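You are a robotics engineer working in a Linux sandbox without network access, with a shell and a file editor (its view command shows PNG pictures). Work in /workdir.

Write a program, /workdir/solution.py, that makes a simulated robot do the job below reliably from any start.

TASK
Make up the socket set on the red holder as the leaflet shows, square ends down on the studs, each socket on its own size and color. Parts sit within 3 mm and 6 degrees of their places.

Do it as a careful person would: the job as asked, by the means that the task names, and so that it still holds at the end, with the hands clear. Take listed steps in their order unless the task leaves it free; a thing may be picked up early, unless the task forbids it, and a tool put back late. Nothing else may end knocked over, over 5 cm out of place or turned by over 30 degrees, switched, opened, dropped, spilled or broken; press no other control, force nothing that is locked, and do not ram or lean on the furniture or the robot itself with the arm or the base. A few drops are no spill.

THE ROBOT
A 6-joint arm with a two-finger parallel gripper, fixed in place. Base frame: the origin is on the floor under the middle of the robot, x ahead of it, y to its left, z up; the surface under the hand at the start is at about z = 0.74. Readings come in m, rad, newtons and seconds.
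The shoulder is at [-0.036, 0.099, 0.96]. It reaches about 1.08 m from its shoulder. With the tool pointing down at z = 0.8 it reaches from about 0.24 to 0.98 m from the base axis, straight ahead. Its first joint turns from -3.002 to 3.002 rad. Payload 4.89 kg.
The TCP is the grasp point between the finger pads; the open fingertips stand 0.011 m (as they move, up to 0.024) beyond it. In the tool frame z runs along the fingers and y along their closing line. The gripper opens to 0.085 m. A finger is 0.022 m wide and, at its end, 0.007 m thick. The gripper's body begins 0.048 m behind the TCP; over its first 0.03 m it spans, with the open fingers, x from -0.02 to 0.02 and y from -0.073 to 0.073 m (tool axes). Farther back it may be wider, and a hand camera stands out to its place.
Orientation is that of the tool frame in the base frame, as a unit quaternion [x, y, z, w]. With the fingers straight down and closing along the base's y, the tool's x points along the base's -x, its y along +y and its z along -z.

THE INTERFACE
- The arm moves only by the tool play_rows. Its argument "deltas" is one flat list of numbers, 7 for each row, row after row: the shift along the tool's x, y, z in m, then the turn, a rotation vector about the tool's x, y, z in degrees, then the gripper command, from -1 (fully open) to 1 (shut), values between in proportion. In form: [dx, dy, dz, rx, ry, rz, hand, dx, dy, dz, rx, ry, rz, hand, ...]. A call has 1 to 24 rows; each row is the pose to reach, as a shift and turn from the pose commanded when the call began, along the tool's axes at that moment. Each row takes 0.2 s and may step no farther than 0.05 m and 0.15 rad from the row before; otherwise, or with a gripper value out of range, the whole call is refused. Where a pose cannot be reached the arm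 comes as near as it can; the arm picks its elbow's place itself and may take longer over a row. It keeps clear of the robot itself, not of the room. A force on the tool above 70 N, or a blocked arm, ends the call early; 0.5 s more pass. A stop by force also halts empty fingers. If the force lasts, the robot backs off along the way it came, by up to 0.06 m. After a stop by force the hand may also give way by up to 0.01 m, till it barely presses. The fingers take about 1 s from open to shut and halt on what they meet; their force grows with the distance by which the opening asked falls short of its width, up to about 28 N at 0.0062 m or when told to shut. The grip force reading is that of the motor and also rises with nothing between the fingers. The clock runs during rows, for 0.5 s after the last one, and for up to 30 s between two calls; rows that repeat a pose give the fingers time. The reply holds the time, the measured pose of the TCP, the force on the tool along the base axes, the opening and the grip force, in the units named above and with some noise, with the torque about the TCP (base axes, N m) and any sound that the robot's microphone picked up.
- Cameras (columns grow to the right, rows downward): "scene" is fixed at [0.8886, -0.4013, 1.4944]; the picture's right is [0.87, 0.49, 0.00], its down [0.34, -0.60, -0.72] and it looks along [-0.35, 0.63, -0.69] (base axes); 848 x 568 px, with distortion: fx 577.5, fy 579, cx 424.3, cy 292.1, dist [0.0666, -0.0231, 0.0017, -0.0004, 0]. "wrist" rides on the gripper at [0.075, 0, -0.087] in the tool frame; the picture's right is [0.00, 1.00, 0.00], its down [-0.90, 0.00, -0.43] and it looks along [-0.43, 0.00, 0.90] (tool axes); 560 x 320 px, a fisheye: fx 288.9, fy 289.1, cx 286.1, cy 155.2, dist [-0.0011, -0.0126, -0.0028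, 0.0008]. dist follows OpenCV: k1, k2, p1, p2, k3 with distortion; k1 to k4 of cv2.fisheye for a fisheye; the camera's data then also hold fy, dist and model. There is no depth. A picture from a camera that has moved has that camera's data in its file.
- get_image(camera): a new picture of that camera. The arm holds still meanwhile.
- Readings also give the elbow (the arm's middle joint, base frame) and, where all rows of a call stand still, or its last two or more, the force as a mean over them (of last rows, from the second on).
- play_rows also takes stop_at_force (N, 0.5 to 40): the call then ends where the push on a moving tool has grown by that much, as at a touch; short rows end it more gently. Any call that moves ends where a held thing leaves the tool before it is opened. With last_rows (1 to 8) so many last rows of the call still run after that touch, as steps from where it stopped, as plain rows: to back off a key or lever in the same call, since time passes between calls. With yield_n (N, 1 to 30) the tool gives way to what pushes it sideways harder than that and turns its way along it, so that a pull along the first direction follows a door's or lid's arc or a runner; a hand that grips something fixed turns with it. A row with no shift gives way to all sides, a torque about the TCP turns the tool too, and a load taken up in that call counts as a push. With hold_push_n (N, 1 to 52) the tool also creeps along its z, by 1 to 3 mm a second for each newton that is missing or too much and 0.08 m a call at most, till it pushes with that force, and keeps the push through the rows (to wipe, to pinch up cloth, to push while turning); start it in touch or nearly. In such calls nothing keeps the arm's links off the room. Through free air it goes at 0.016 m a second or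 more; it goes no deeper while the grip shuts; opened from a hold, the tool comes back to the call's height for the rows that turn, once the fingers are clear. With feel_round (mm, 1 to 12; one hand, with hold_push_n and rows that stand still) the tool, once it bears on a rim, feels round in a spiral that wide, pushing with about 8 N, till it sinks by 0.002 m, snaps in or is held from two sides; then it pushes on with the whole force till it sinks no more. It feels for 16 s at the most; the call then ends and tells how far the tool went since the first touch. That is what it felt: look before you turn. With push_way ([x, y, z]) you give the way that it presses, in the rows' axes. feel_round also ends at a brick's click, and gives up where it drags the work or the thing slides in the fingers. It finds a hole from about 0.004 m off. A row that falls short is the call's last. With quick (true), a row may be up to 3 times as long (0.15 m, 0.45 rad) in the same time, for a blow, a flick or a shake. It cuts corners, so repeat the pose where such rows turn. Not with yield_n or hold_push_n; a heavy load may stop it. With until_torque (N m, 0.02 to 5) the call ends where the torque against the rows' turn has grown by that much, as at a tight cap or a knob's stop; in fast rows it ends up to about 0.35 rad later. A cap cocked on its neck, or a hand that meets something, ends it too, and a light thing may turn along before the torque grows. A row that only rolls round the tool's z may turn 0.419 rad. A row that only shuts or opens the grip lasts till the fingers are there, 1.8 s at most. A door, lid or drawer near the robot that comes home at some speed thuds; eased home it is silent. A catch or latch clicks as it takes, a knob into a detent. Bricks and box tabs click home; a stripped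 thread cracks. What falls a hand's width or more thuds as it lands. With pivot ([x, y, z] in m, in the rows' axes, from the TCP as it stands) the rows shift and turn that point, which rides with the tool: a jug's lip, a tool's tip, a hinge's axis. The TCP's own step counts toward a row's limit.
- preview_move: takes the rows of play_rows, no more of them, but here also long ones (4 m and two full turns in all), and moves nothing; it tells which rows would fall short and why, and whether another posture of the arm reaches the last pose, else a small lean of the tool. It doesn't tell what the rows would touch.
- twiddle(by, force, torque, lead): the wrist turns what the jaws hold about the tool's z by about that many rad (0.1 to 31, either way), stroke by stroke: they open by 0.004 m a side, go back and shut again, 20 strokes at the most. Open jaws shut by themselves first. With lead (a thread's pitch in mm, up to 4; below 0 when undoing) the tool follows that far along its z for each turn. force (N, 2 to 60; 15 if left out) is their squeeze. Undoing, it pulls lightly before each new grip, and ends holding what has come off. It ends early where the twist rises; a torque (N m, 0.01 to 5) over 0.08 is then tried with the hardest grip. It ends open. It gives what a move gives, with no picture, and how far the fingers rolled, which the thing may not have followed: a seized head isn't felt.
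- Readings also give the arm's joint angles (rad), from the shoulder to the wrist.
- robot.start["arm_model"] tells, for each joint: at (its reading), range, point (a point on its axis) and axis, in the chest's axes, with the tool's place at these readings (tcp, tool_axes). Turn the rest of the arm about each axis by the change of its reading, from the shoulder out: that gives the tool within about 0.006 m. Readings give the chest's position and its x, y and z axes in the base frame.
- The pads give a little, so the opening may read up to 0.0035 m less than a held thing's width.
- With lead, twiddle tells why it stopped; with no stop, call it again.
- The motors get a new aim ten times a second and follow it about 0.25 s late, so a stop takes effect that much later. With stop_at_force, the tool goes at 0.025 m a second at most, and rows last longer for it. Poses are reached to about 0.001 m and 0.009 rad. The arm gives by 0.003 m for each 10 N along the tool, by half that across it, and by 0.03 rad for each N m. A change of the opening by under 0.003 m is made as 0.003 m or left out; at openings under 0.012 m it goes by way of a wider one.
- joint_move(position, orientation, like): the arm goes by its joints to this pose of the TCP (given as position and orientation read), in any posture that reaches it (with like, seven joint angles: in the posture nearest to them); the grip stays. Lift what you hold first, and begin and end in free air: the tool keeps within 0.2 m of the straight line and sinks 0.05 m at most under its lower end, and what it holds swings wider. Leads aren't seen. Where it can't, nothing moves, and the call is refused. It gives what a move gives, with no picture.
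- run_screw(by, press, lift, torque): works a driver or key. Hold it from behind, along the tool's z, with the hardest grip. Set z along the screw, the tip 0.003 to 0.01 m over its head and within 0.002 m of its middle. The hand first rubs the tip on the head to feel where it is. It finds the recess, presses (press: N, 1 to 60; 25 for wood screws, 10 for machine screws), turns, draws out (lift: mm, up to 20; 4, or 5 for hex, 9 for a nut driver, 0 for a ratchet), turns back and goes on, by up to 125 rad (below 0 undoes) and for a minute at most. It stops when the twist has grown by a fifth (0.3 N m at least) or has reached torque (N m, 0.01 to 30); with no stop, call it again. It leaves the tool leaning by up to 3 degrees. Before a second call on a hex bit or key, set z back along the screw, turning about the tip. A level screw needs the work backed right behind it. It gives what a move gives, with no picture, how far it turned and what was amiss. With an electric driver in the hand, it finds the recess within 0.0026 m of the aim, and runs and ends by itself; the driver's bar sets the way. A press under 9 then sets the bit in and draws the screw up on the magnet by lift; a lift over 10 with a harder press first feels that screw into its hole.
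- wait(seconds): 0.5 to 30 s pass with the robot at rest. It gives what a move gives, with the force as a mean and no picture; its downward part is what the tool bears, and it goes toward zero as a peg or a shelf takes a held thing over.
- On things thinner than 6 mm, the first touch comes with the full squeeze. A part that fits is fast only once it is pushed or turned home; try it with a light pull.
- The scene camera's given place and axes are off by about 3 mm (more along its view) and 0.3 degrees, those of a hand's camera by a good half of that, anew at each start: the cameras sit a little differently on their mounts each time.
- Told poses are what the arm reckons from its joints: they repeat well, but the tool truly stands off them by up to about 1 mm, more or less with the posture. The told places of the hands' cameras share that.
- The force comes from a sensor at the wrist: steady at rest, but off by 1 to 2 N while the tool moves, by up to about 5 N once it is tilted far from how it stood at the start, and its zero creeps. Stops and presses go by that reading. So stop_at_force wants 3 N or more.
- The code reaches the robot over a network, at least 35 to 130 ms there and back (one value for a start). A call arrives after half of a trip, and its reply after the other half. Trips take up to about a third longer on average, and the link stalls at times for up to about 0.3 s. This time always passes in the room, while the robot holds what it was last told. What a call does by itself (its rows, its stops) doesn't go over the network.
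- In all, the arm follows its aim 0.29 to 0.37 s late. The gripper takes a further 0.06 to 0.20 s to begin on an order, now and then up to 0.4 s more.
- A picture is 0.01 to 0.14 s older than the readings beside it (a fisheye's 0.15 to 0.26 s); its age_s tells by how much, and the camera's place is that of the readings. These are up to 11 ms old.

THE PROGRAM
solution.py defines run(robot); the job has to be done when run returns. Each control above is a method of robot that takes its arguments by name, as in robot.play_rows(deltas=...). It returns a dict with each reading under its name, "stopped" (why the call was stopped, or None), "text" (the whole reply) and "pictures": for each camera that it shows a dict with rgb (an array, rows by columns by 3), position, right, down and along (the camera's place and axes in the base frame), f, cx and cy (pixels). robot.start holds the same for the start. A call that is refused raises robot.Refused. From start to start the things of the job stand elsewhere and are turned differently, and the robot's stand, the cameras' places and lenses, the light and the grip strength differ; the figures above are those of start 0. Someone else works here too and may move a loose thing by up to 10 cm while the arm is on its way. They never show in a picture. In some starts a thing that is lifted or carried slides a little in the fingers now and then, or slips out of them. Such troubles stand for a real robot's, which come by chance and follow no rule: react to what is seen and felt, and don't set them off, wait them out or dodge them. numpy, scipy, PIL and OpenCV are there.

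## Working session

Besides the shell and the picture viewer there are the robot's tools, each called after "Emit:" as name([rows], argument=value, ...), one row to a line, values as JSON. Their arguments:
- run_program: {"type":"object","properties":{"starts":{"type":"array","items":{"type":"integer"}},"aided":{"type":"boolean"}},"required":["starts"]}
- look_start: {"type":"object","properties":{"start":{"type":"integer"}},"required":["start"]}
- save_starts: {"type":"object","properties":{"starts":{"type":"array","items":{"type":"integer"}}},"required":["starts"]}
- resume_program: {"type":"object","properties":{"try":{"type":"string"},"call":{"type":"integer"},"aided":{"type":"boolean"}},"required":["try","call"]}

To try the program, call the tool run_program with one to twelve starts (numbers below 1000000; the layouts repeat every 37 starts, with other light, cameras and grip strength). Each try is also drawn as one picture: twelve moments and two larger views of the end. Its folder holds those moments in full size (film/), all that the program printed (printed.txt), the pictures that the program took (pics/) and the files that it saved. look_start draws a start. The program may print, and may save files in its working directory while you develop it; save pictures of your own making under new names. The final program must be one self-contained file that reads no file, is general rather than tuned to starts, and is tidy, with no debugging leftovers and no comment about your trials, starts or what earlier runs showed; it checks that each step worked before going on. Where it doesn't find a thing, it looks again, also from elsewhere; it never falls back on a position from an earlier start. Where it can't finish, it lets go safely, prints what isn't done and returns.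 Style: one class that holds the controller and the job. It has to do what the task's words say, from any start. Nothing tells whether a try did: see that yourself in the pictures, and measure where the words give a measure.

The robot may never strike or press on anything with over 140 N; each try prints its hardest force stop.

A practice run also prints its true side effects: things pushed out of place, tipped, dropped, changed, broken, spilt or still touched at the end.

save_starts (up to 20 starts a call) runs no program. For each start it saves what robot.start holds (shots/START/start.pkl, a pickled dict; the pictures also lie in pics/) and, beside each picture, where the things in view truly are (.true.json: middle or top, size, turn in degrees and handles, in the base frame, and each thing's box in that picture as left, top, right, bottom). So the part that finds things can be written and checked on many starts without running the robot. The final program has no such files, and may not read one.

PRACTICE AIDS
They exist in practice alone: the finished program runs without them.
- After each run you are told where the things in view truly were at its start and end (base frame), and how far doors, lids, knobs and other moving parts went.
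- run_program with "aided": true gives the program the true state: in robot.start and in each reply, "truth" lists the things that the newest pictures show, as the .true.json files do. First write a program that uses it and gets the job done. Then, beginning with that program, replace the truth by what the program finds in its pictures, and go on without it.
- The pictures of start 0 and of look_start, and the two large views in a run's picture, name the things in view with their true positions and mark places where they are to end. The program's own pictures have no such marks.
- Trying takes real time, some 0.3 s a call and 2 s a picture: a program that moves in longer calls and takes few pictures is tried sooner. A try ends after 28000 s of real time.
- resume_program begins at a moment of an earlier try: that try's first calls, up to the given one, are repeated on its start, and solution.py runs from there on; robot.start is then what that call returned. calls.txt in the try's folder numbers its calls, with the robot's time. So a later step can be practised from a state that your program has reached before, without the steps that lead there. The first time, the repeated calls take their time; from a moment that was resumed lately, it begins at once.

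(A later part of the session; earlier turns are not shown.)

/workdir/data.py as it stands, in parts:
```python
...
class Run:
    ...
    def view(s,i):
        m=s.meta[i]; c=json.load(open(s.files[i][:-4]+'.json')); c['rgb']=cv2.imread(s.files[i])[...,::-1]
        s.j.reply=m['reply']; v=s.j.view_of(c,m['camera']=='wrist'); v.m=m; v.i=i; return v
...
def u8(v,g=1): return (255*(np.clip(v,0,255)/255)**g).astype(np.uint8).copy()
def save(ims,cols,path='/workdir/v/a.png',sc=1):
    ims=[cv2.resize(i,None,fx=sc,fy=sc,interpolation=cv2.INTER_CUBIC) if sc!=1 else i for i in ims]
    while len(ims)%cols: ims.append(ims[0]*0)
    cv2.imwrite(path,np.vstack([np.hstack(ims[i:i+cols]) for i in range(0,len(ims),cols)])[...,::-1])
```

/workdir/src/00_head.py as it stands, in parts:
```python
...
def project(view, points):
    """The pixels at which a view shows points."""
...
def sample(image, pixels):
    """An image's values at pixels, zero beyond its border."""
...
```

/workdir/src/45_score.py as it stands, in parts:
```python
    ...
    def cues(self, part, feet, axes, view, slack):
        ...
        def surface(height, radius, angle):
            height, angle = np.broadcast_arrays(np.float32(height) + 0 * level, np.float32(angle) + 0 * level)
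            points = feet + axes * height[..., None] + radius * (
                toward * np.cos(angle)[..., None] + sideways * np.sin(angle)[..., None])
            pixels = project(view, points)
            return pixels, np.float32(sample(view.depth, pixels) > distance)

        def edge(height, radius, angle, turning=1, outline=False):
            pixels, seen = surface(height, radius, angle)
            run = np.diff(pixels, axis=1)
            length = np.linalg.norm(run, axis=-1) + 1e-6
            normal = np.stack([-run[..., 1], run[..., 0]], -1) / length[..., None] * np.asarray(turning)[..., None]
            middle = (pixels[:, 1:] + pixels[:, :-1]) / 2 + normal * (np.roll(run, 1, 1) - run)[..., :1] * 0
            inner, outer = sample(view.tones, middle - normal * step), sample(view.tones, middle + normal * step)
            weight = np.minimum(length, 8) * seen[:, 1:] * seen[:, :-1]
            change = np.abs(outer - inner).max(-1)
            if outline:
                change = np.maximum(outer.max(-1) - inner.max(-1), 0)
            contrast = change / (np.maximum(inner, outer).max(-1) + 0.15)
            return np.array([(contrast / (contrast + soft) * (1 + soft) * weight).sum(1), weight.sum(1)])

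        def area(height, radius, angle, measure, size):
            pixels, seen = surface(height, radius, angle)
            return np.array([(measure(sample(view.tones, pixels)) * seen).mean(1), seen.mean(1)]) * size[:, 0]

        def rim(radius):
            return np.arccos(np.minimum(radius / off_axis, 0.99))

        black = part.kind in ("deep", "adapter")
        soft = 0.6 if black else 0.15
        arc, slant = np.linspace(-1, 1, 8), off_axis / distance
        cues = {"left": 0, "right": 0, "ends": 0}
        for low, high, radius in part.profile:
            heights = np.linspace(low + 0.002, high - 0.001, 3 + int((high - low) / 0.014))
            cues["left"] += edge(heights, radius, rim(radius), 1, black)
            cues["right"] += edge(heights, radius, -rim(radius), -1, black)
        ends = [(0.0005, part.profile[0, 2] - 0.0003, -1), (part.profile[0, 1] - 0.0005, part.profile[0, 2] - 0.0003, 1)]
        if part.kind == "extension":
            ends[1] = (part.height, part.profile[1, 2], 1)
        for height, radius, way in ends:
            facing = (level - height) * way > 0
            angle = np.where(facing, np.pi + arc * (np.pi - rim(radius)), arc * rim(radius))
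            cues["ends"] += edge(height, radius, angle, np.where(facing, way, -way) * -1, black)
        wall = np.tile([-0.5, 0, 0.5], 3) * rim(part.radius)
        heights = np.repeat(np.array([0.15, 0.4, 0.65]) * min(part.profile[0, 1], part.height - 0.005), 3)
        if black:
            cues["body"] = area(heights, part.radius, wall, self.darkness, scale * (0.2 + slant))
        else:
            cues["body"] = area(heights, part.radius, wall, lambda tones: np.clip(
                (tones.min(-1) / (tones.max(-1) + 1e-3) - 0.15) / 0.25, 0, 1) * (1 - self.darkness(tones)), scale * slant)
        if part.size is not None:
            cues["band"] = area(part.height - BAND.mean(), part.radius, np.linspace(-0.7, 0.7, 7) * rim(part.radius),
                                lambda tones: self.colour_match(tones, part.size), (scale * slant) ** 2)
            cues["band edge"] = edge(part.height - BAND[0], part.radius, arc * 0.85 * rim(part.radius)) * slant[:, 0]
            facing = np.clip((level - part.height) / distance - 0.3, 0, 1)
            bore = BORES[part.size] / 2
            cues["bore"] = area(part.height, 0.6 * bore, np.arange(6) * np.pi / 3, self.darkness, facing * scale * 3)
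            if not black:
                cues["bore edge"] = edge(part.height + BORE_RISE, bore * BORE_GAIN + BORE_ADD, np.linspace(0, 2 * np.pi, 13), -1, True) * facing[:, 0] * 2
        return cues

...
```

```bash
cd /workdir && cat src/70_handle.py src/80_job.py devjob.py data.py t_fit.py build.py
```

```text
    # ---- Planning a grip ----

    def grasps(self, part, tilt):
        """The poses, at one tilt, that grip a part; each with the way the part then sits in the hand."""
        point = part.foot + part.axis * part.grip_height
        if part.kind == "ratchet":
            point, yaws = point + heading(part.yaw) * RATCHET_BALANCE, part.yaw + np.array([0, np.pi])
        elif part.axis[2] < 0.99:
            yaws = np.arctan2(part.axis[1], part.axis[0]) + np.array([0, np.pi])
        else:
            yaws = (part.yaw or 0) + np.arange(0, 360, 90 if part.kind == "extension" else 5) * DEG
        grasps, tip = [], fingertip(part.width)
        for yaw in yaws:
            axes = tool_axes(yaw, tilt)
            position = point - axes[:, 2] * (tip - part.grip_depth)
            position[2] = max(position[2], TABLE + 0.003 + tip * np.cos(tilt) + 0.011 * abs(np.sin(tilt)))
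            pose = np.r_[position, yaw, tilt]
            grasps.append((pose, self.hold_of(part, pose)))
        return grasps

    @staticmethod
    def hold_of(part, pose):
        """How a part sits in a hand that shuts on it at a pose.

        The hold gives the part's foot in tool axes, the tool's tilt that stands the part upright,
        and the part's yaw less the tool's.
        """
        axes = tool_axes(pose[3], pose[4])
        foot, axis = (part.foot - pose[:3]) @ axes, part.axis @ axes
        return Record(part=part, foot=foot * (1, 0, 1), tilt=np.arctan2(-axis[0], -axis[2]),
                      spin=(part.yaw or 0) - pose[3])

    @staticmethod
    def standing(hold, foot, yaws):
        """Tool poses that stand the held part upright with its foot at a point."""
        yaws = np.asarray(yaws, float)
        position = foot - tool_axes(yaws, hold.tilt) @ hold.foot
        return np.concatenate([position, yaws[..., None], np.full(yaws.shape + (1,), hold.tilt)], -1)

    def shaft_clearance(self, poses, part, rises=(0, 0.025, 0.055, 0.1)):
        """The room that the hand, open round a part, has on its way straight down to poses."""
        poses = np.asarray(poses)[..., None, :] + np.outer(rises, (0, 0, 1, 0, 0))
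        return self.clearance(poses, part.width + 2 * FINGER_GAP, [part]).min(-1)

    def seat_yaws(self, hold):
        """The tool's yaws at which the held part's square lines up with the holder's."""
        return self.holder[3] - hold.spin + np.arange(1 if hold.part.kind == "ratchet" else 4) * np.pi / 2

    def plan_fitting(self, part):
        """The best grip that takes a part straight to its seat, or None."""
        if part.axis[2] < 0.99:
            return None
        seat, best = to_world(self.holder, part.seat), (-np.inf, None)
        twist = span(45 if part.yaw is None else 0 if part.kind == "ratchet" else 10, 5) * DEG
        for tilt in np.array([0, 8, -8, 16, -16, 24, -24]) * DEG:
            if best[0] > 0.005 - 0.02 * abs(tilt):
                break
            grasps = self.grasps(part, tilt)
            picking = self.shaft_clearance([pose for pose, _ in grasps], part)
            if picking.max() < LEAST_ROOM:
                continue
            yaws = self.holder[3] + np.arange(72) * 5 * DEG
            placing = [self.shaft_clearance(self.standing(hold, seat, yaws), part) for _, hold in grasps[:2]]
            for index, ((pose, hold), room) in enumerate(zip(grasps, picking)):
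                for yaw in self.seat_yaws(hold):
                    steps = np.round((yaw + twist - self.holder[3]) / (5 * DEG)).astype(int) % 72
                    least = min(room, placing[index % 2][steps].min())
                    pick, place = self.unwound(pose), self.unwound(self.standing(hold, seat, yaw))
                    score = (min(least, 0.009) - 0.02 * abs(tilt)
                             - 0.0004 * (abs(pick[3] - self.pose[3]) + abs(place[3] - pick[3])))
                    if least >= LEAST_ROOM and score > best[0]:
                        best = score, (pick, yaw)
        return best[1]

    def free_spots(self, part):
        """Places on the table, well within reach, with room all round; the nearest to a part first."""
        bench = self.bench()
        spots = to_world(bench, lattice(span(0.45, 0.015), span(0.24, 0.015)).reshape(-1, 3))
        hull = cv2.convexHull(np.float32(self.table_points)[:, :2].copy())
        inside = np.array([cv2.pointPolygonTest(hull, tuple(spot[:2]), True) > 0.01 for spot in spots])
        room = np.minimum(*(self.gaps(spots + UP * height, [part], 0.09) for height in (0.005, 0.05)))
        reach = np.linalg.norm(spots[:, :2] - self.shoulder[:2], axis=1)
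        usable = inside & (room > part.radius + 0.02) & (reach > 0.42) & (reach < 0.86)
        cost = np.linalg.norm(spots - part.foot, axis=1) + 8 * (0.09 - room) + 2 * np.maximum(reach - 0.78, 0)
        return spots[usable][np.argsort(cost[usable])]

    def plan_standing(self, part):
        """A grip that takes a part to a free spot and stands it upright there: pick pose, spot and yaw."""
        options, lean = [], np.arccos(part.axis[2])
        for tilt in span(60, 6) * DEG:
            grasps = [(pose, hold) for pose, hold in self.grasps(part, tilt) if abs(hold.tilt) < 61 * DEG]
            if grasps:
                rooms = self.shaft_clearance([pose for pose, _ in grasps], part)
                options += [(min(room, 0.008) - 0.008 * max(abs(tilt), abs(hold.tilt)) * (lean < 0.2)
                             - 0.0004 * abs(self.unwound(pose)[3] - self.pose[3]), pose, hold)
                            for (pose, hold), room in zip(grasps, rooms) if room >= LEAST_ROOM]
        spots, yaws = self.free_spots(part)[:120:6], np.arange(0, 360, 10) * DEG
        for _, pose, hold in sorted(options, key=lambda option: -option[0])[:12]:
            for spot in spots:
                places = self.standing(hold, spot, pose[3] + yaws)
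                rooms = self.shaft_clearance(places, part)
                if rooms.max() >= LEAST_ROOM:
                    turns = np.array([abs(self.unwound(place)[3] - self.unwound(pose)[3]) for place in places])
                    return self.unwound(pose), spot, places[(np.minimum(rooms, 0.008) - 0.001 * turns).argmax(), 3]
        return None

    # ---- Handling ----

    def lifted(self, pose, foot):
        """A pose raised so that a foot that stands at a height there passes over every part."""
        return pose + np.r_[0, 0, max(CARRY_HEIGHT - foot, 0), 0, 0]

    def pick(self, part, pose):
        """Grips a part at a pose and lifts it."""
        top = max(middle[2] + abs(axis[2]) * half + np.hypot(*axis[:2]) * radius
                  for middle, axis, half, radius in rods(part))
        tip = pose[2] - fingertip(part.width) * np.cos(pose[4]) - 0.011 * abs(np.sin(pose[4]))
        near = pose + np.r_[0, 0, max(top + 0.006 - tip, 0.005), 0, 0]
        self.opening = part.width + 2 * FINGER_GAP
        self.travel(self.lifted(near, max(top + 0.006, tip + 0.005)))
        self.glide(near, speed=0.1)
        if not self.creep(pose, force=10):
            self.glide(self.lifted(near, top), speed=0.1)
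            raise Trouble(f"the fingers met something on their way to the {part.name}")
        self.set_fingers(0.0)
        width = self.reply["gripper_width"]
        self.note("grip", part.name, width)
        if abs(width - part.width) > 0.003:
            self.let_go(max(width, part.width))
            raise Trouble(f"the fingers shut to {width / MM:.1f} mm on the {part.name}")
        self.held = self.hold_of(part, self.measured_pose())
        low = min(part.foot[2], TABLE + 0.012)
        part.foot, part.seated = None, False
        self.glide(self.pose + (0, 0, 0.012, 0, 0), self.lifted(self.pose, low), speed=0.12)

    def let_go(self, width):
        """Opens the fingers a little and draws them straight up."""
        self.set_fingers(min(width + 2 * FINGER_GAP, FULL_OPENING))
        self.held = None
        self.take_measured_pose()
        self.glide(self.lifted(self.pose, self.pose[2] - 0.032), speed=0.12)

    def held_foot(self):
        position, axes = self.measured()
        return position + axes @ self.held.foot

    def stand(self, spot, yaw):
        """Stands the held part on the table."""
        part = self.held.part
        pose = self.unwound(self.standing(self.held, spot, yaw))
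        self.travel(self.lifted(pose, spot[2]))
        self.glide(pose + (0, 0, 0.02, 0, 0), speed=0.12)
        self.creep(pose - (0, 0, 0.002, 0, 0), force=5)
        part.foot, part.axis = np.r_[self.held_foot()[:2], self.holder[2]], UP
        part.yaw = None if part.yaw is None else pose[3] + self.held.spin
        self.let_go(part.width)

    def engaged(self, seat, depth):
        """Whether the held part has followed the tool down to a depth above its seat."""
        self.note("press", round((self.held_foot()[2] - seat[2]) / MM, 1), self.reply.get("mean force"))
        return self.held_foot()[2] - seat[2] < depth + 0.0018

    def seat(self, yaw):
        """Carries the held part to its seat and sets it in, turning it to and fro where it does not drop."""
        hold, part = self.held, self.held.part
        seat = to_world(self.holder, part.seat)
        self.travel(self.lifted(self.standing(hold, seat, yaw), seat[2]))
        self.check_over_seat(self.look())
        seat = to_world(self.holder, part.seat)
        yaw = self.pose[3] + min(wrap(self.seat_yaws(hold) - self.pose[3]), key=abs)
        self.glide(self.standing(hold, seat + UP * 0.024, yaw), speed=0.12)
        offsets = np.array([0, 5, -5, -10, 10, 15, 20, -15, -20, -25, -30, -35, -40, -45, 25, 30, 35, 40, 45]) * DEG
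        offsets = offsets[:1] if part.kind == "ratchet" else offsets
        poses = self.standing(hold, seat + UP * 0.006, yaw + offsets)
        rooms = self.clearance(poses, part.width + 2 * FINGER_GAP)
        for offset, pose in zip(offsets, poses):
            if rooms[(offsets * offset >= 0) & (np.abs(offsets) <= abs(offset))].min() < 0.001 and offset:
                continue
            self.creep(pose)
            if self.engaged(seat, 0.006):
                self.creep(pose - (0, 0, 0.008, 0, 0))
                if self.engaged(seat, 0.001):
                    part.foot, part.axis, part.yaw, part.seated = seat, UP, self.holder[3], True
                    return self.let_go(part.width)
                break
        self.glide(self.lifted(self.pose, self.held_foot()[2]), speed=0.08)
        raise Trouble(f"the {part.name} did not go onto its seat")

    def put_aside(self):
        """Stands what the hand holds on a free spot of the table."""
        hold = self.held
        part = Record(**{**vars(hold.part), "foot": self.held_foot()})
        yaws = self.pose[3] + span(180, 10) * DEG
        for spot in self.free_spots(part)[:200:5]:
            rooms = self.shaft_clearance(self.standing(hold, spot, yaws), part)
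            if rooms.max() >= LEAST_ROOM:
                return self.stand(spot, yaws[(np.minimum(rooms, 0.008) - 0.001 * np.abs(yaws - self.pose[3])).argmax()])
        raise Trouble("there is no free spot on the table")

    # ---- The job ----

    def note(self, *words):
        pass

    def fit(self, part):
        """One step towards getting a part onto its seat: there directly, or else to a better place first."""
        self.inspect(part)
        plan = self.plan_fitting(part)
        if plan:
            self.pick(part, plan[0])
            return self.seat(plan[1])
        plan = self.plan_standing(part)
        if not plan:
            raise Trouble(f"there is no room to grip the {part.name}")
        self.pick(part, plan[0])
        self.stand(*plan[1:])

    def recover(self):
        """Leaves the hand empty and above the parts."""
        if self.held and self.reply["gripper_width"] < self.held.part.width - 0.004:
            self.held = None
        self.take_measured_pose()
        if self.held:
            self.glide(self.lifted(self.pose, self.held_foot()[2]), speed=0.08)
            self.put_aside()
        self.glide(self.lifted(self.pose, self.pose[2] - 0.032), speed=0.1)

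    def work(self):
        self.survey(self.find_bench())
        for part in self.parts:
            for _ in range(5):
                try:
                    if not part.seated:
                        self.fit(part)
                except Trouble as trouble:
                    self.note("TROUBLE", trouble)
                    self.recover()
        print("Not done:", [part.name for part in self.parts if not part.seated])


def run(robot):
    SocketSet(robot).work()
"development wrapper: logs, and (aided) stands in for the vision with the truth"
import pickle, traceback, time
from core import *
def tname(p):
    return {'adapter':'square drive adapter','extension':'short extension','ratchet':'half inch ratchet'}.get(p.kind) or f"{COLOURS[p.size]} banded {'deep ' if p.kind=='deep' else ''}socket"
class Logged(SocketSet):
    stage='start'
    def __init__(s,robot):
        s.log=[]; s.meta=[]; s.truth={}; s.ncall=0
        class Wrap:
            start=robot.start
            def __getattr__(_,n):
                def f(**k):
                    r=getattr(robot,n)(**k); s.ncall+=1
                    if r.get('stopped'): s.note('STOP',r['stopped'][:150],r['contact_force'])
                    if n=='get_image': s.absorb(r)
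                    return r
                return f
        super().__init__(Wrap()); s.absorb(robot.start)
    def absorb(s,r):
        s.last_truth=r.get('truth')
        for t in r.get('truth') or []: s.truth[t['name']]=t
    def note(s,*w):
        s.log.append(f"[{s.ncall} {s.reply['time_s']:.0f}s] "+' '.join(str(np.round(x,4)) if isinstance(x,(float,np.ndarray)) else str(x) for x in w))
    def look(s,camera='wrist'):
        v=super().look(camera)
        s.meta.append(dict(call=s.ncall,camera=camera,stage=s.stage,truth=s.last_truth,mount=s.mount.copy(),holder=s.holder,leaflet=s.leaflet,
            reply={k:s.reply[k] for k in ('position','orientation','gripper_width','elbow')},
            parts=[(p.foot,p.axis,p.yaw,p.seated) for p in s.parts],
            held=s.held and dict(vars(s.held),part=[p is s.held.part for p in s.parts].index(True))))
        return v
    def fit(s,part):
        s.stage=part.name; s.note('--',part.name); super().fit(part)
    def pick(s,part,pose):
        s.note('pick',np.round(pose[:3],3),np.round(pose[3:]/DEG),'room',s.shaft_clearance([pose],part)[0]); super().pick(part,pose)
    def stand(s,spot,yaw):
        s.note('stand',spot); super().stand(spot,yaw)
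    def go(s,f=None):
        t=time.time()
        try: (f or s.work)()
        except Exception: s.note(traceback.format_exc()); print(traceback.format_exc()[-700:])
        pickle.dump(dict(meta=s.meta,mount=s.mount,holder=s.holder),open('meta.pkl','wb')); open('log.txt','w').write('\n'.join(s.log)+'\n')
        print('calls',s.ncall,'pics',len(s.meta),'sim',s.reply['time_s'],'real',round(time.time()-t)); print('\n'.join(l[:75] for l in s.log if 'TROUBLE' in l or 'MOVED' in l)[:600])
def truth_pose(p,t):
    c=np.array(t['centre']); yaw=t['yaw']*DEG
    if p.kind=='ratchet': return c-heading(yaw)*0.1045-UP*0.0175,UP,yaw
    return c-UP*p.height/2,UP,yaw
class Aided(Logged):
    def refresh(s):
        for p in s.parts:
            t=s.truth.get(tname(p))
            if t and not p.seated and not (s.held and s.held.part is p):
                old=p.foot; p.foot,p.axis,p.yaw=truth_pose(p,t)
                if p.kind!='ratchet' and t['tilt']>5:
                    if not hasattr(p,'lying'): s.note('LYING',t)
                    p.lying=True; p.axis=heading(p.yaw+np.pi/2)*np.sin(t['tilt']*DEG)+UP*np.cos(t['tilt']*DEG); p.foot=np.array(t['centre'])-p.axis*p.height/2
                elif old is not None and np.linalg.norm(old-p.foot)>0.003: s.note('MOVED',p.name,old,p.foot)
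    def survey(s,views):
        s.note('holder',s.holder,s.truth['socket holder'],'mount',np.round(s.mount[:3]/MM,2),np.round(s.mount[3:]/DEG,2),'leaflet',s.leaflet)
        s.stage='survey'; s.survey_views(); s.refresh()
        s.note('missing',[p.name for p in s.parts if p.foot is None])
        r=s.parts[-1]
        if r.foot is not None: s.rest=np.r_[r.foot[:2],TABLE,r.yaw]
        s.table_points=[p.foot for p in s.parts if p.foot is not None]+list(to_world(s.holder,[(x,y,0) for x in (-.185,.185) for y in (-.1,.1)]))
    def inspect(s,part):
        if part.foot is None:
            s.stage='lost '+part.name; s.opening=FULL_OPENING; s.look('scene'); s.look(); s.refresh(); s.note('lost',s.truth.get(tname(part)))
        if part.foot is None or part.foot[2]<0.7: part.skip=True; part.foot=None; raise Trouble('gone')
        s.close_views(part); s.refresh()
        if hasattr(part,'lying'):
            for k in (1,2): s.look_at(part.foot+part.axis*part.height/2,s.pose[3]+2.1,0.27,tilt=0,floor=0.14)
            part.skip=True; raise Trouble('lying')
    def fit(s,part):
        if not hasattr(part,'skip'): super().fit(part)
    def let_go(s,w):
        part=s.held and s.held.part
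        super().let_go(w)
        if part and part.seated:
            s.opening=FULL_OPENING; st=s.stage; s.stage='seated '+part.name
            v=s.look_at(part.foot+UP*part.height*0.7,s.pose[3],0.2,part=part,tilt=6*DEG,floor=0.125); s.stage=st
            t=s.truth[tname(part)]; f,_,yaw=truth_pose(part,t)
            s.note('after',len(s.find_numerals(v,s.holder)[0]),s.fit_holder([v]),np.round((f-part.foot)/MM,1),t['tilt'],round(wrap(yaw-s.holder[3],np.pi/2)/DEG))
    def check_over_seat(s,view):
        h=s.truth['socket holder']
        if np.linalg.norm(np.array(h['centre'])[:2]-s.holder[:2])>0.006: s.note('TROUBLE HOLDER MOVED',h); s.set_holder(np.r_[h['centre'][:2],s.holder[2],h['yaw']*DEG]); raise Trouble('holder moved')
        old=s.holder; n=len(s.find_numerals(view,s.holder)[0]); ok=s.fit_holder([view])
        t=s.truth[tname(s.held.part)]; f,_,yaw=truth_pose(s.held.part,t)
        s.note('over seat: numerals',n,ok,np.round((s.holder-old)[:2]/MM,1),round((s.holder-old)[3]/DEG,2),'true foot - mine',np.round((f-s.held_foot())/MM,1),'tilt',t['tilt'],'yaw',round(wrap(yaw-s.pose[3]-s.held.spin)/DEG,1),'w',s.reply['gripper_width'])
        d=(f-s.held_foot())@s.measured()[1]
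        if 0.003<np.linalg.norm(d)<0.05: s.note('TROUBLE SLID',np.round(d/MM,1),t['tilt']); s.held.foot=s.held.foot+d*(1,0,1)
import pickle,glob,json,os
from core import *
from devjob import tname, truth_pose
def job():
    st=pickle.load(open('/workdir/shots/0/start.pkl','rb')); return SocketSet(Record(start=st))
class Run:
    def __init__(s,d):
        s.d=d=d if '/' in d else (glob.glob(f'/workdir/runs/{d}')+glob.glob(f'/workdir/runs/{d}_*'))[0]
        p=pickle.load(open(d+'/meta.pkl','rb')); s.meta=p['meta']; s.mount=p['mount']; s.j=job(); s.j.mount=s.mount
        s.files=[f for f in sorted(glob.glob(d+'/pics/*.png'),key=lambda f:int(os.path.basename(f).split('_')[0])) if not os.path.basename(f).startswith('000')]
        s.files=s.files[-len(s.meta):] if len(s.files)>len(s.meta) else s.files
    def view(s,i):
        m=s.meta[i]; c=json.load(open(s.files[i][:-4]+'.json')); c['rgb']=cv2.imread(s.files[i])[...,::-1]
        s.j.reply=m['reply']; v=s.j.view_of(c,m['camera']=='wrist'); v.m=m; v.i=i; return v
    def state(s,i):
        m=s.meta[i]; j=s.j; j.holder=m['holder']; j.leaflet=m['leaflet']; j.reply=m['reply']; j.parts=make_parts()
        for p,(f,a,y,st) in zip(j.parts,m['parts']): p.foot,p.axis,p.yaw,p.seated=f,a,y,st
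        j.held=m['held'] and Record(**dict(m['held'],part=j.parts[m['held']['part']]))
        return j
    def truth(s,upto):
        T={}
        for m in s.meta[:upto+1]:
            for t in m['truth'] or []: T[t['name']]=t
        return T
def u8(v,g=1): return (255*(np.clip(v,0,255)/255)**g).astype(np.uint8).copy()
def save(ims,cols,path='/workdir/v/a.png',sc=1):
    ims=[cv2.resize(i,None,fx=sc,fy=sc,interpolation=cv2.INTER_CUBIC) if sc!=1 else i for i in ims]
    while len(ims)%cols: ims.append(ims[0]*0)
    cv2.imwrite(path,np.vstack([np.hstack(ims[i:i+cols]) for i in range(0,len(ims),cols)])[...,::-1])
from data import *
import core,time,sys
RUNS=['012','013_start1','013_start3','013_start6','013_start12']
def cases(runs=RUNS):
    for rn in runs:
        r=Run(rn)
        for k,p in enumerate(make_parts()[:16]):
            idx=[i for i,m in enumerate(r.meta) if m['stage']==p.name and not m['held']][:2]
            if len(idx)<2: continue
            T=r.truth(idx[1]); T0=r.truth(idx[0])
            if tname(p) not in T0 or T0[tname(p)]['centre']!=T[tname(p)]['centre']: continue
            f,_,yaw=truth_pose(p,T[tname(p)]); h=r.meta[12]['holder']
            j=r.state(idx[1]); p=j.parts[k]
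            yield rn,j,p,[j.prepare(r.view(i),[p]) for i in idx],np.r_[f[:2],h[2]],yaw,h[:2]-T['socket holder']['centre'][:2]
if __name__=='__main__':
    res={}
    for rn,j,p,views,f,yaw,off in cases():
        t=time.time(); g,_,sc=j.polish(p,f+(0.002,-0.002,0),UP,views,np.eye(3)[:2]); t=time.time()-t
        d=j.likeness(p,g,UP,views,0.0015,True)
        one=[j.polish(p,g,UP,[v],np.eye(3)[:2],reach=0.002)[0]-g for v in views]
        rad=[o@unit((g-v.position)*(1,1,0))/MM for o,v in zip(one,views)]
        if rn in sys.argv[1:] or p.size is None: print(rn[-7:],p.name[:12].ljust(12),np.round((g-f)[:2]/MM-off/MM,1),np.round(rad,1),round(sc,2),' '.join(f"{k[:2]}{k[-1]}{v[0]:.2f}" for k,v in d.items()),round(t,2))
        res.setdefault(p.kind,[]).append([*((g-f)[:2]/MM-off/MM),np.mean(rad),sc])
    for k,v in res.items(): v=np.array(v); print(k,len(v),'mean',v.mean(0).round(2),'sd',v.std(0).round(2),'min',v[:,3].min().round(2))
import glob
src=''.join(open(f).read() for f in sorted(glob.glob('/workdir/src/*.py')))
open('/workdir/core.py','w').write(src)
```

```bash
cd /workdir && cat > t_show.py <<'E'
from data import *
import sys
r=Run(sys.argv[1]); idx=[int(a) for a in sys.argv[2:]]
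print([(i,r.meta[i]['stage']) for i in idx])
save([u8(r.view(i).rgb) for i in idx],2)
E
python t_show.py 012 4 9 12 41 33 64; python -c "
from data import *
r=Run('012'); print([(i,m['stage'][:14]) for i,m in enumerate(r.meta) if i>11 and m['stage']!=r.meta[i-1]['stage'] and not m['stage'].startswith('seated')])"
```

```text
[(4, 'survey'), (9, 'survey'), (12, 'red deep socket'), (41, 'green short socket'), (33, 'lost white deep socket'), (64, 'extension')]
[(12, 'red deep socke'), (15, 'orange deep so'), (18, 'yellow deep so'), (21, 'green deep soc'), (24, 'blue deep sock'), (27, 'purple deep so'), (30, 'white deep soc'), (32, 'lost white dee'), (35, 'orange short s'), (38, 'yellow short s'), (41, 'green short so'), (44, 'blue short soc'), (46, 'lost blue shor'), (50, 'purple short s'), (53, 'white short so'), (55, 'lost white sho'), (59, 'adapter'), (62, 'extension'), (68, 'ratchet')]
```

View /workdir/v/a.png

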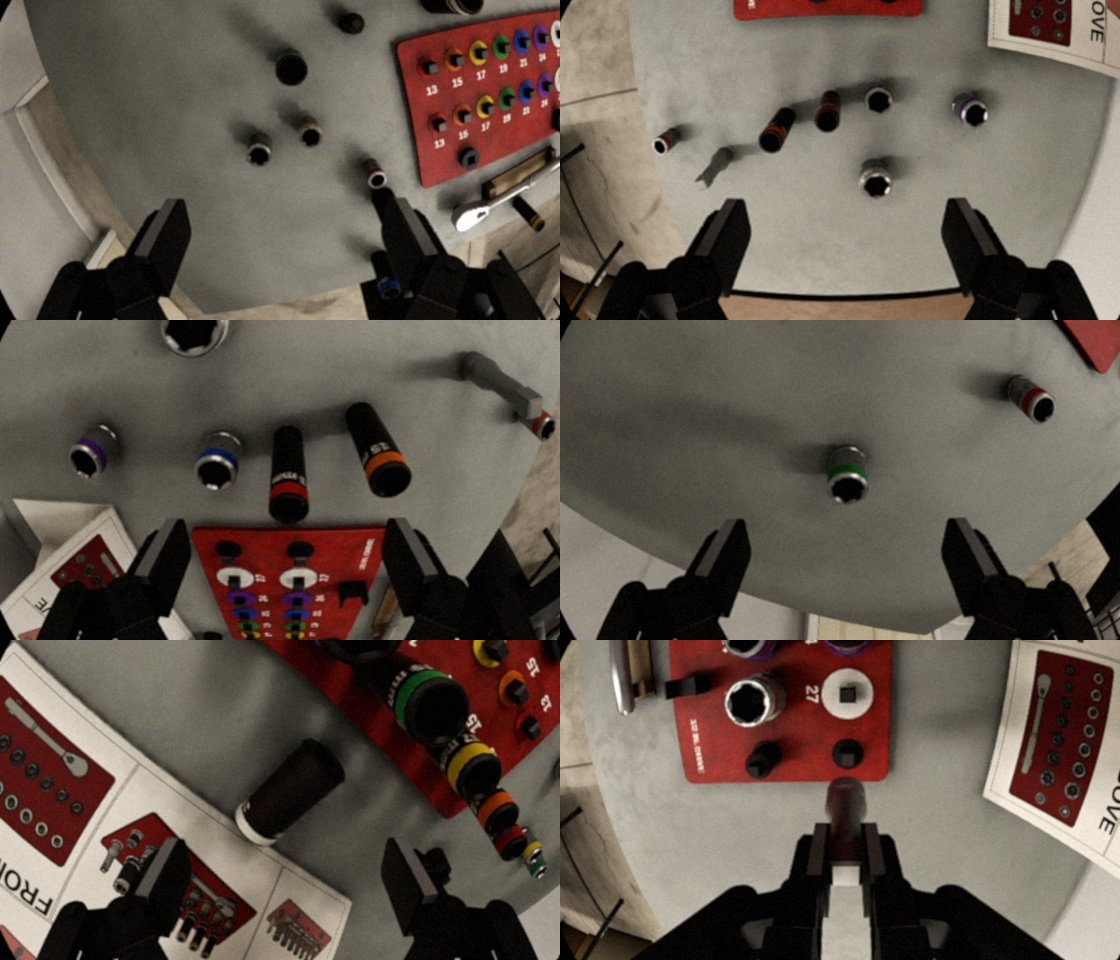

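```bash
cd /workdir && python - <<'E'
import re
s=open('src/45_score.py').read()
a=s.index("        def edge(height, radius, angle, turning=1"); b=s.index("        def area(height")
s=s[:a]+'''        def edge(height, radius, angle, within, dark):
            pixels, seen = surface(height, radius, angle)
            run, middle = np.diff(pixels, axis=1), (pixels[:, 1:] + pixels[:, :-1]) / 2
            length = np.linalg.norm(run, axis=-1) + 1e-6
            normal = run[..., ::-1] * (-1, 1) / length[..., None]
            normal *= np.sign((normal * (middle - project(view, feet + axes * within))).sum(-1, keepdims=True))
            inner, outer = sample(view.tones, middle - normal * step), sample(view.tones, middle + normal * step)
            weight = np.minimum(length, 8) * seen[:, 1:] * seen[:, :-1]
            change = np.maximum(outer.max(-1) - inner.max(-1), 0) if dark else np.abs(outer - inner).max(-1)
            contrast, soft = change / (np.maximum(inner, outer).max(-1) + 0.15), 0.6 if dark else 0.15
            return np.array([(contrast / (contrast + soft) * (1 + soft) * weight).sum(1), weight.sum(1)])

'''+s[b:]
s=s.replace('''        soft = 0.6 if black else 0.15
''','')
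s=s.replace("rim(radius), 1, black)","rim(radius), (low + high) / 2, black)").replace("-rim(radius), -1, black)","-rim(radius), (low + high) / 2, black)")
s=s.replace("edge(height, radius, angle, np.where(facing, way, -way) * -1, black)","edge(height, radius, angle, height - way * 0.01, black)")
s=s.replace("arc * 0.85 * rim(part.radius)) * slant","arc * 0.85 * rim(part.radius), 0, False) * slant")
s=s.replace("np.linspace(0, 2 * np.pi, 13), -1, True)","np.linspace(0, 2 * np.pi, 13), part.height, True)")
open('src/45_score.py','w').write(s)
E
python build.py; python t_fit.py 012
```

```text
012 red deep soc [-0.7 -0. ] [-0.5 -0. ] 0.85 let0.79 rit0.55 ens0.80 boy1.00 bad1.00 bae0.87 boe1.00 0.09
012 orange deep  [-0.2  0.1] [-0.1 -0.2] 0.91 let0.81 rit0.82 ens0.83 boy1.00 bad1.00 bae0.89 boe1.00 0.11
012 yellow deep  [-0.8  0.7] [ 0.  -0.2] 0.9 let0.79 rit0.78 ens0.83 boy1.00 bad1.00 bae0.88 boe1.00 0.12
012 green deep s [ 0.6 -0.7] [-0.5 -0.2] 0.86 let0.72 rit0.73 ens0.76 boy0.99 bad1.00 bae0.86 boe1.00 0.09
012 blue deep so [-0.2  0.6] [-0.2 -1.3] 0.88 let0.77 rit0.83 ens0.69 boy1.00 bad1.00 bae0.89 boe1.00 0.08
012 purple deep  [-0.3  0.3] [-0.5 -0.3] 0.84 let0.78 rit0.59 ens0.70 boy0.98 bad1.00 bae0.88 boe1.00 0.1
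012 white deep s [-0.3 -0.7] [ 0.  -0.3] 0.81 let0.60 rit0.52 ens0.76 boy0.99 bad1.00 bae0.88 boe1.00 0.09
012 orange short [-0.9  0.3] [-0.  -0.8] 0.83 let0.71 rit0.59 ens0.66 boy1.00 bad1.00 bae0.82 boe1.00 boe0.87 0.08
012 yellow short [ 0.7 -1. ] [-0.1  0.2] 0.82 let0.64 rit0.62 ens0.67 boy1.00 bad1.00 bae0.84 boe1.00 boe0.88 0.07
012 green short  [ 0.1 -0.2] [-0.9 -0.2] 0.8 let0.62 rit0.61 ens0.66 boy1.00 bad0.96 bae0.80 boe1.00 boe0.83 0.07
012 blue short s [-0.3 -0. ] [-0.1  0. ] 0.83 let0.71 rit0.72 ens0.65 boy0.92 bad0.95 bae0.88 boe1.00 boe0.84 0.07
012 purple short [-0.5 -0.1] [ 0.1 -0.3] 0.76 let0.58 rit0.57 ens0.55 boy1.00 bad0.97 bae0.80 boe1.00 boe0.71 0.07
012 white short  [-0.9 -0.7] [-1.1 -0.1] 0.77 let0.64 rit0.60 ens0.60 boy0.92 bad1.00 bae0.74 boe1.00 boe0.69 0.07
012 adapter      [0.2 0.1] [1.3 0.6] 0.79 let0.72 rit0.73 ens0.75 boy0.94 0.06
012 extension    [-0.5  1. ] [-1.1 -0.8] 0.8 let0.84 rit0.84 ens0.56 boy0.98 0.06
_start1 adapter      [0.9 0.9] [1.5 1.4] 0.71 let0.58 rit0.62 ens0.74 boy0.87 0.03
_start6 adapter      [ 0.4 -0.4] [1.2 1.2] 0.8 let0.73 rit0.73 ens0.76 boy0.98 0.05
start12 adapter      [-0.4 -0.1] [1.4 0.7] 0.77 let0.71 rit0.72 ens0.76 boy0.88 0.05
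deep 34 mean [ 0.03  0.02 -0.15  0.87] sd [0.47 0.4  0.2  0.03] min 0.81
short 27 mean [-0.15 -0.22 -0.33  0.8 ] sd [0.38 0.49 0.35 0.03] min 0.75
adapter 4 mean [0.27 0.11 1.14 0.77] sd [0.45 0.5  0.19 0.04] min 0.71
extension 1 mean [-0.46  1.02 -0.97  0.8 ] sd [0. 0. 0. 0.] min 0.8
```

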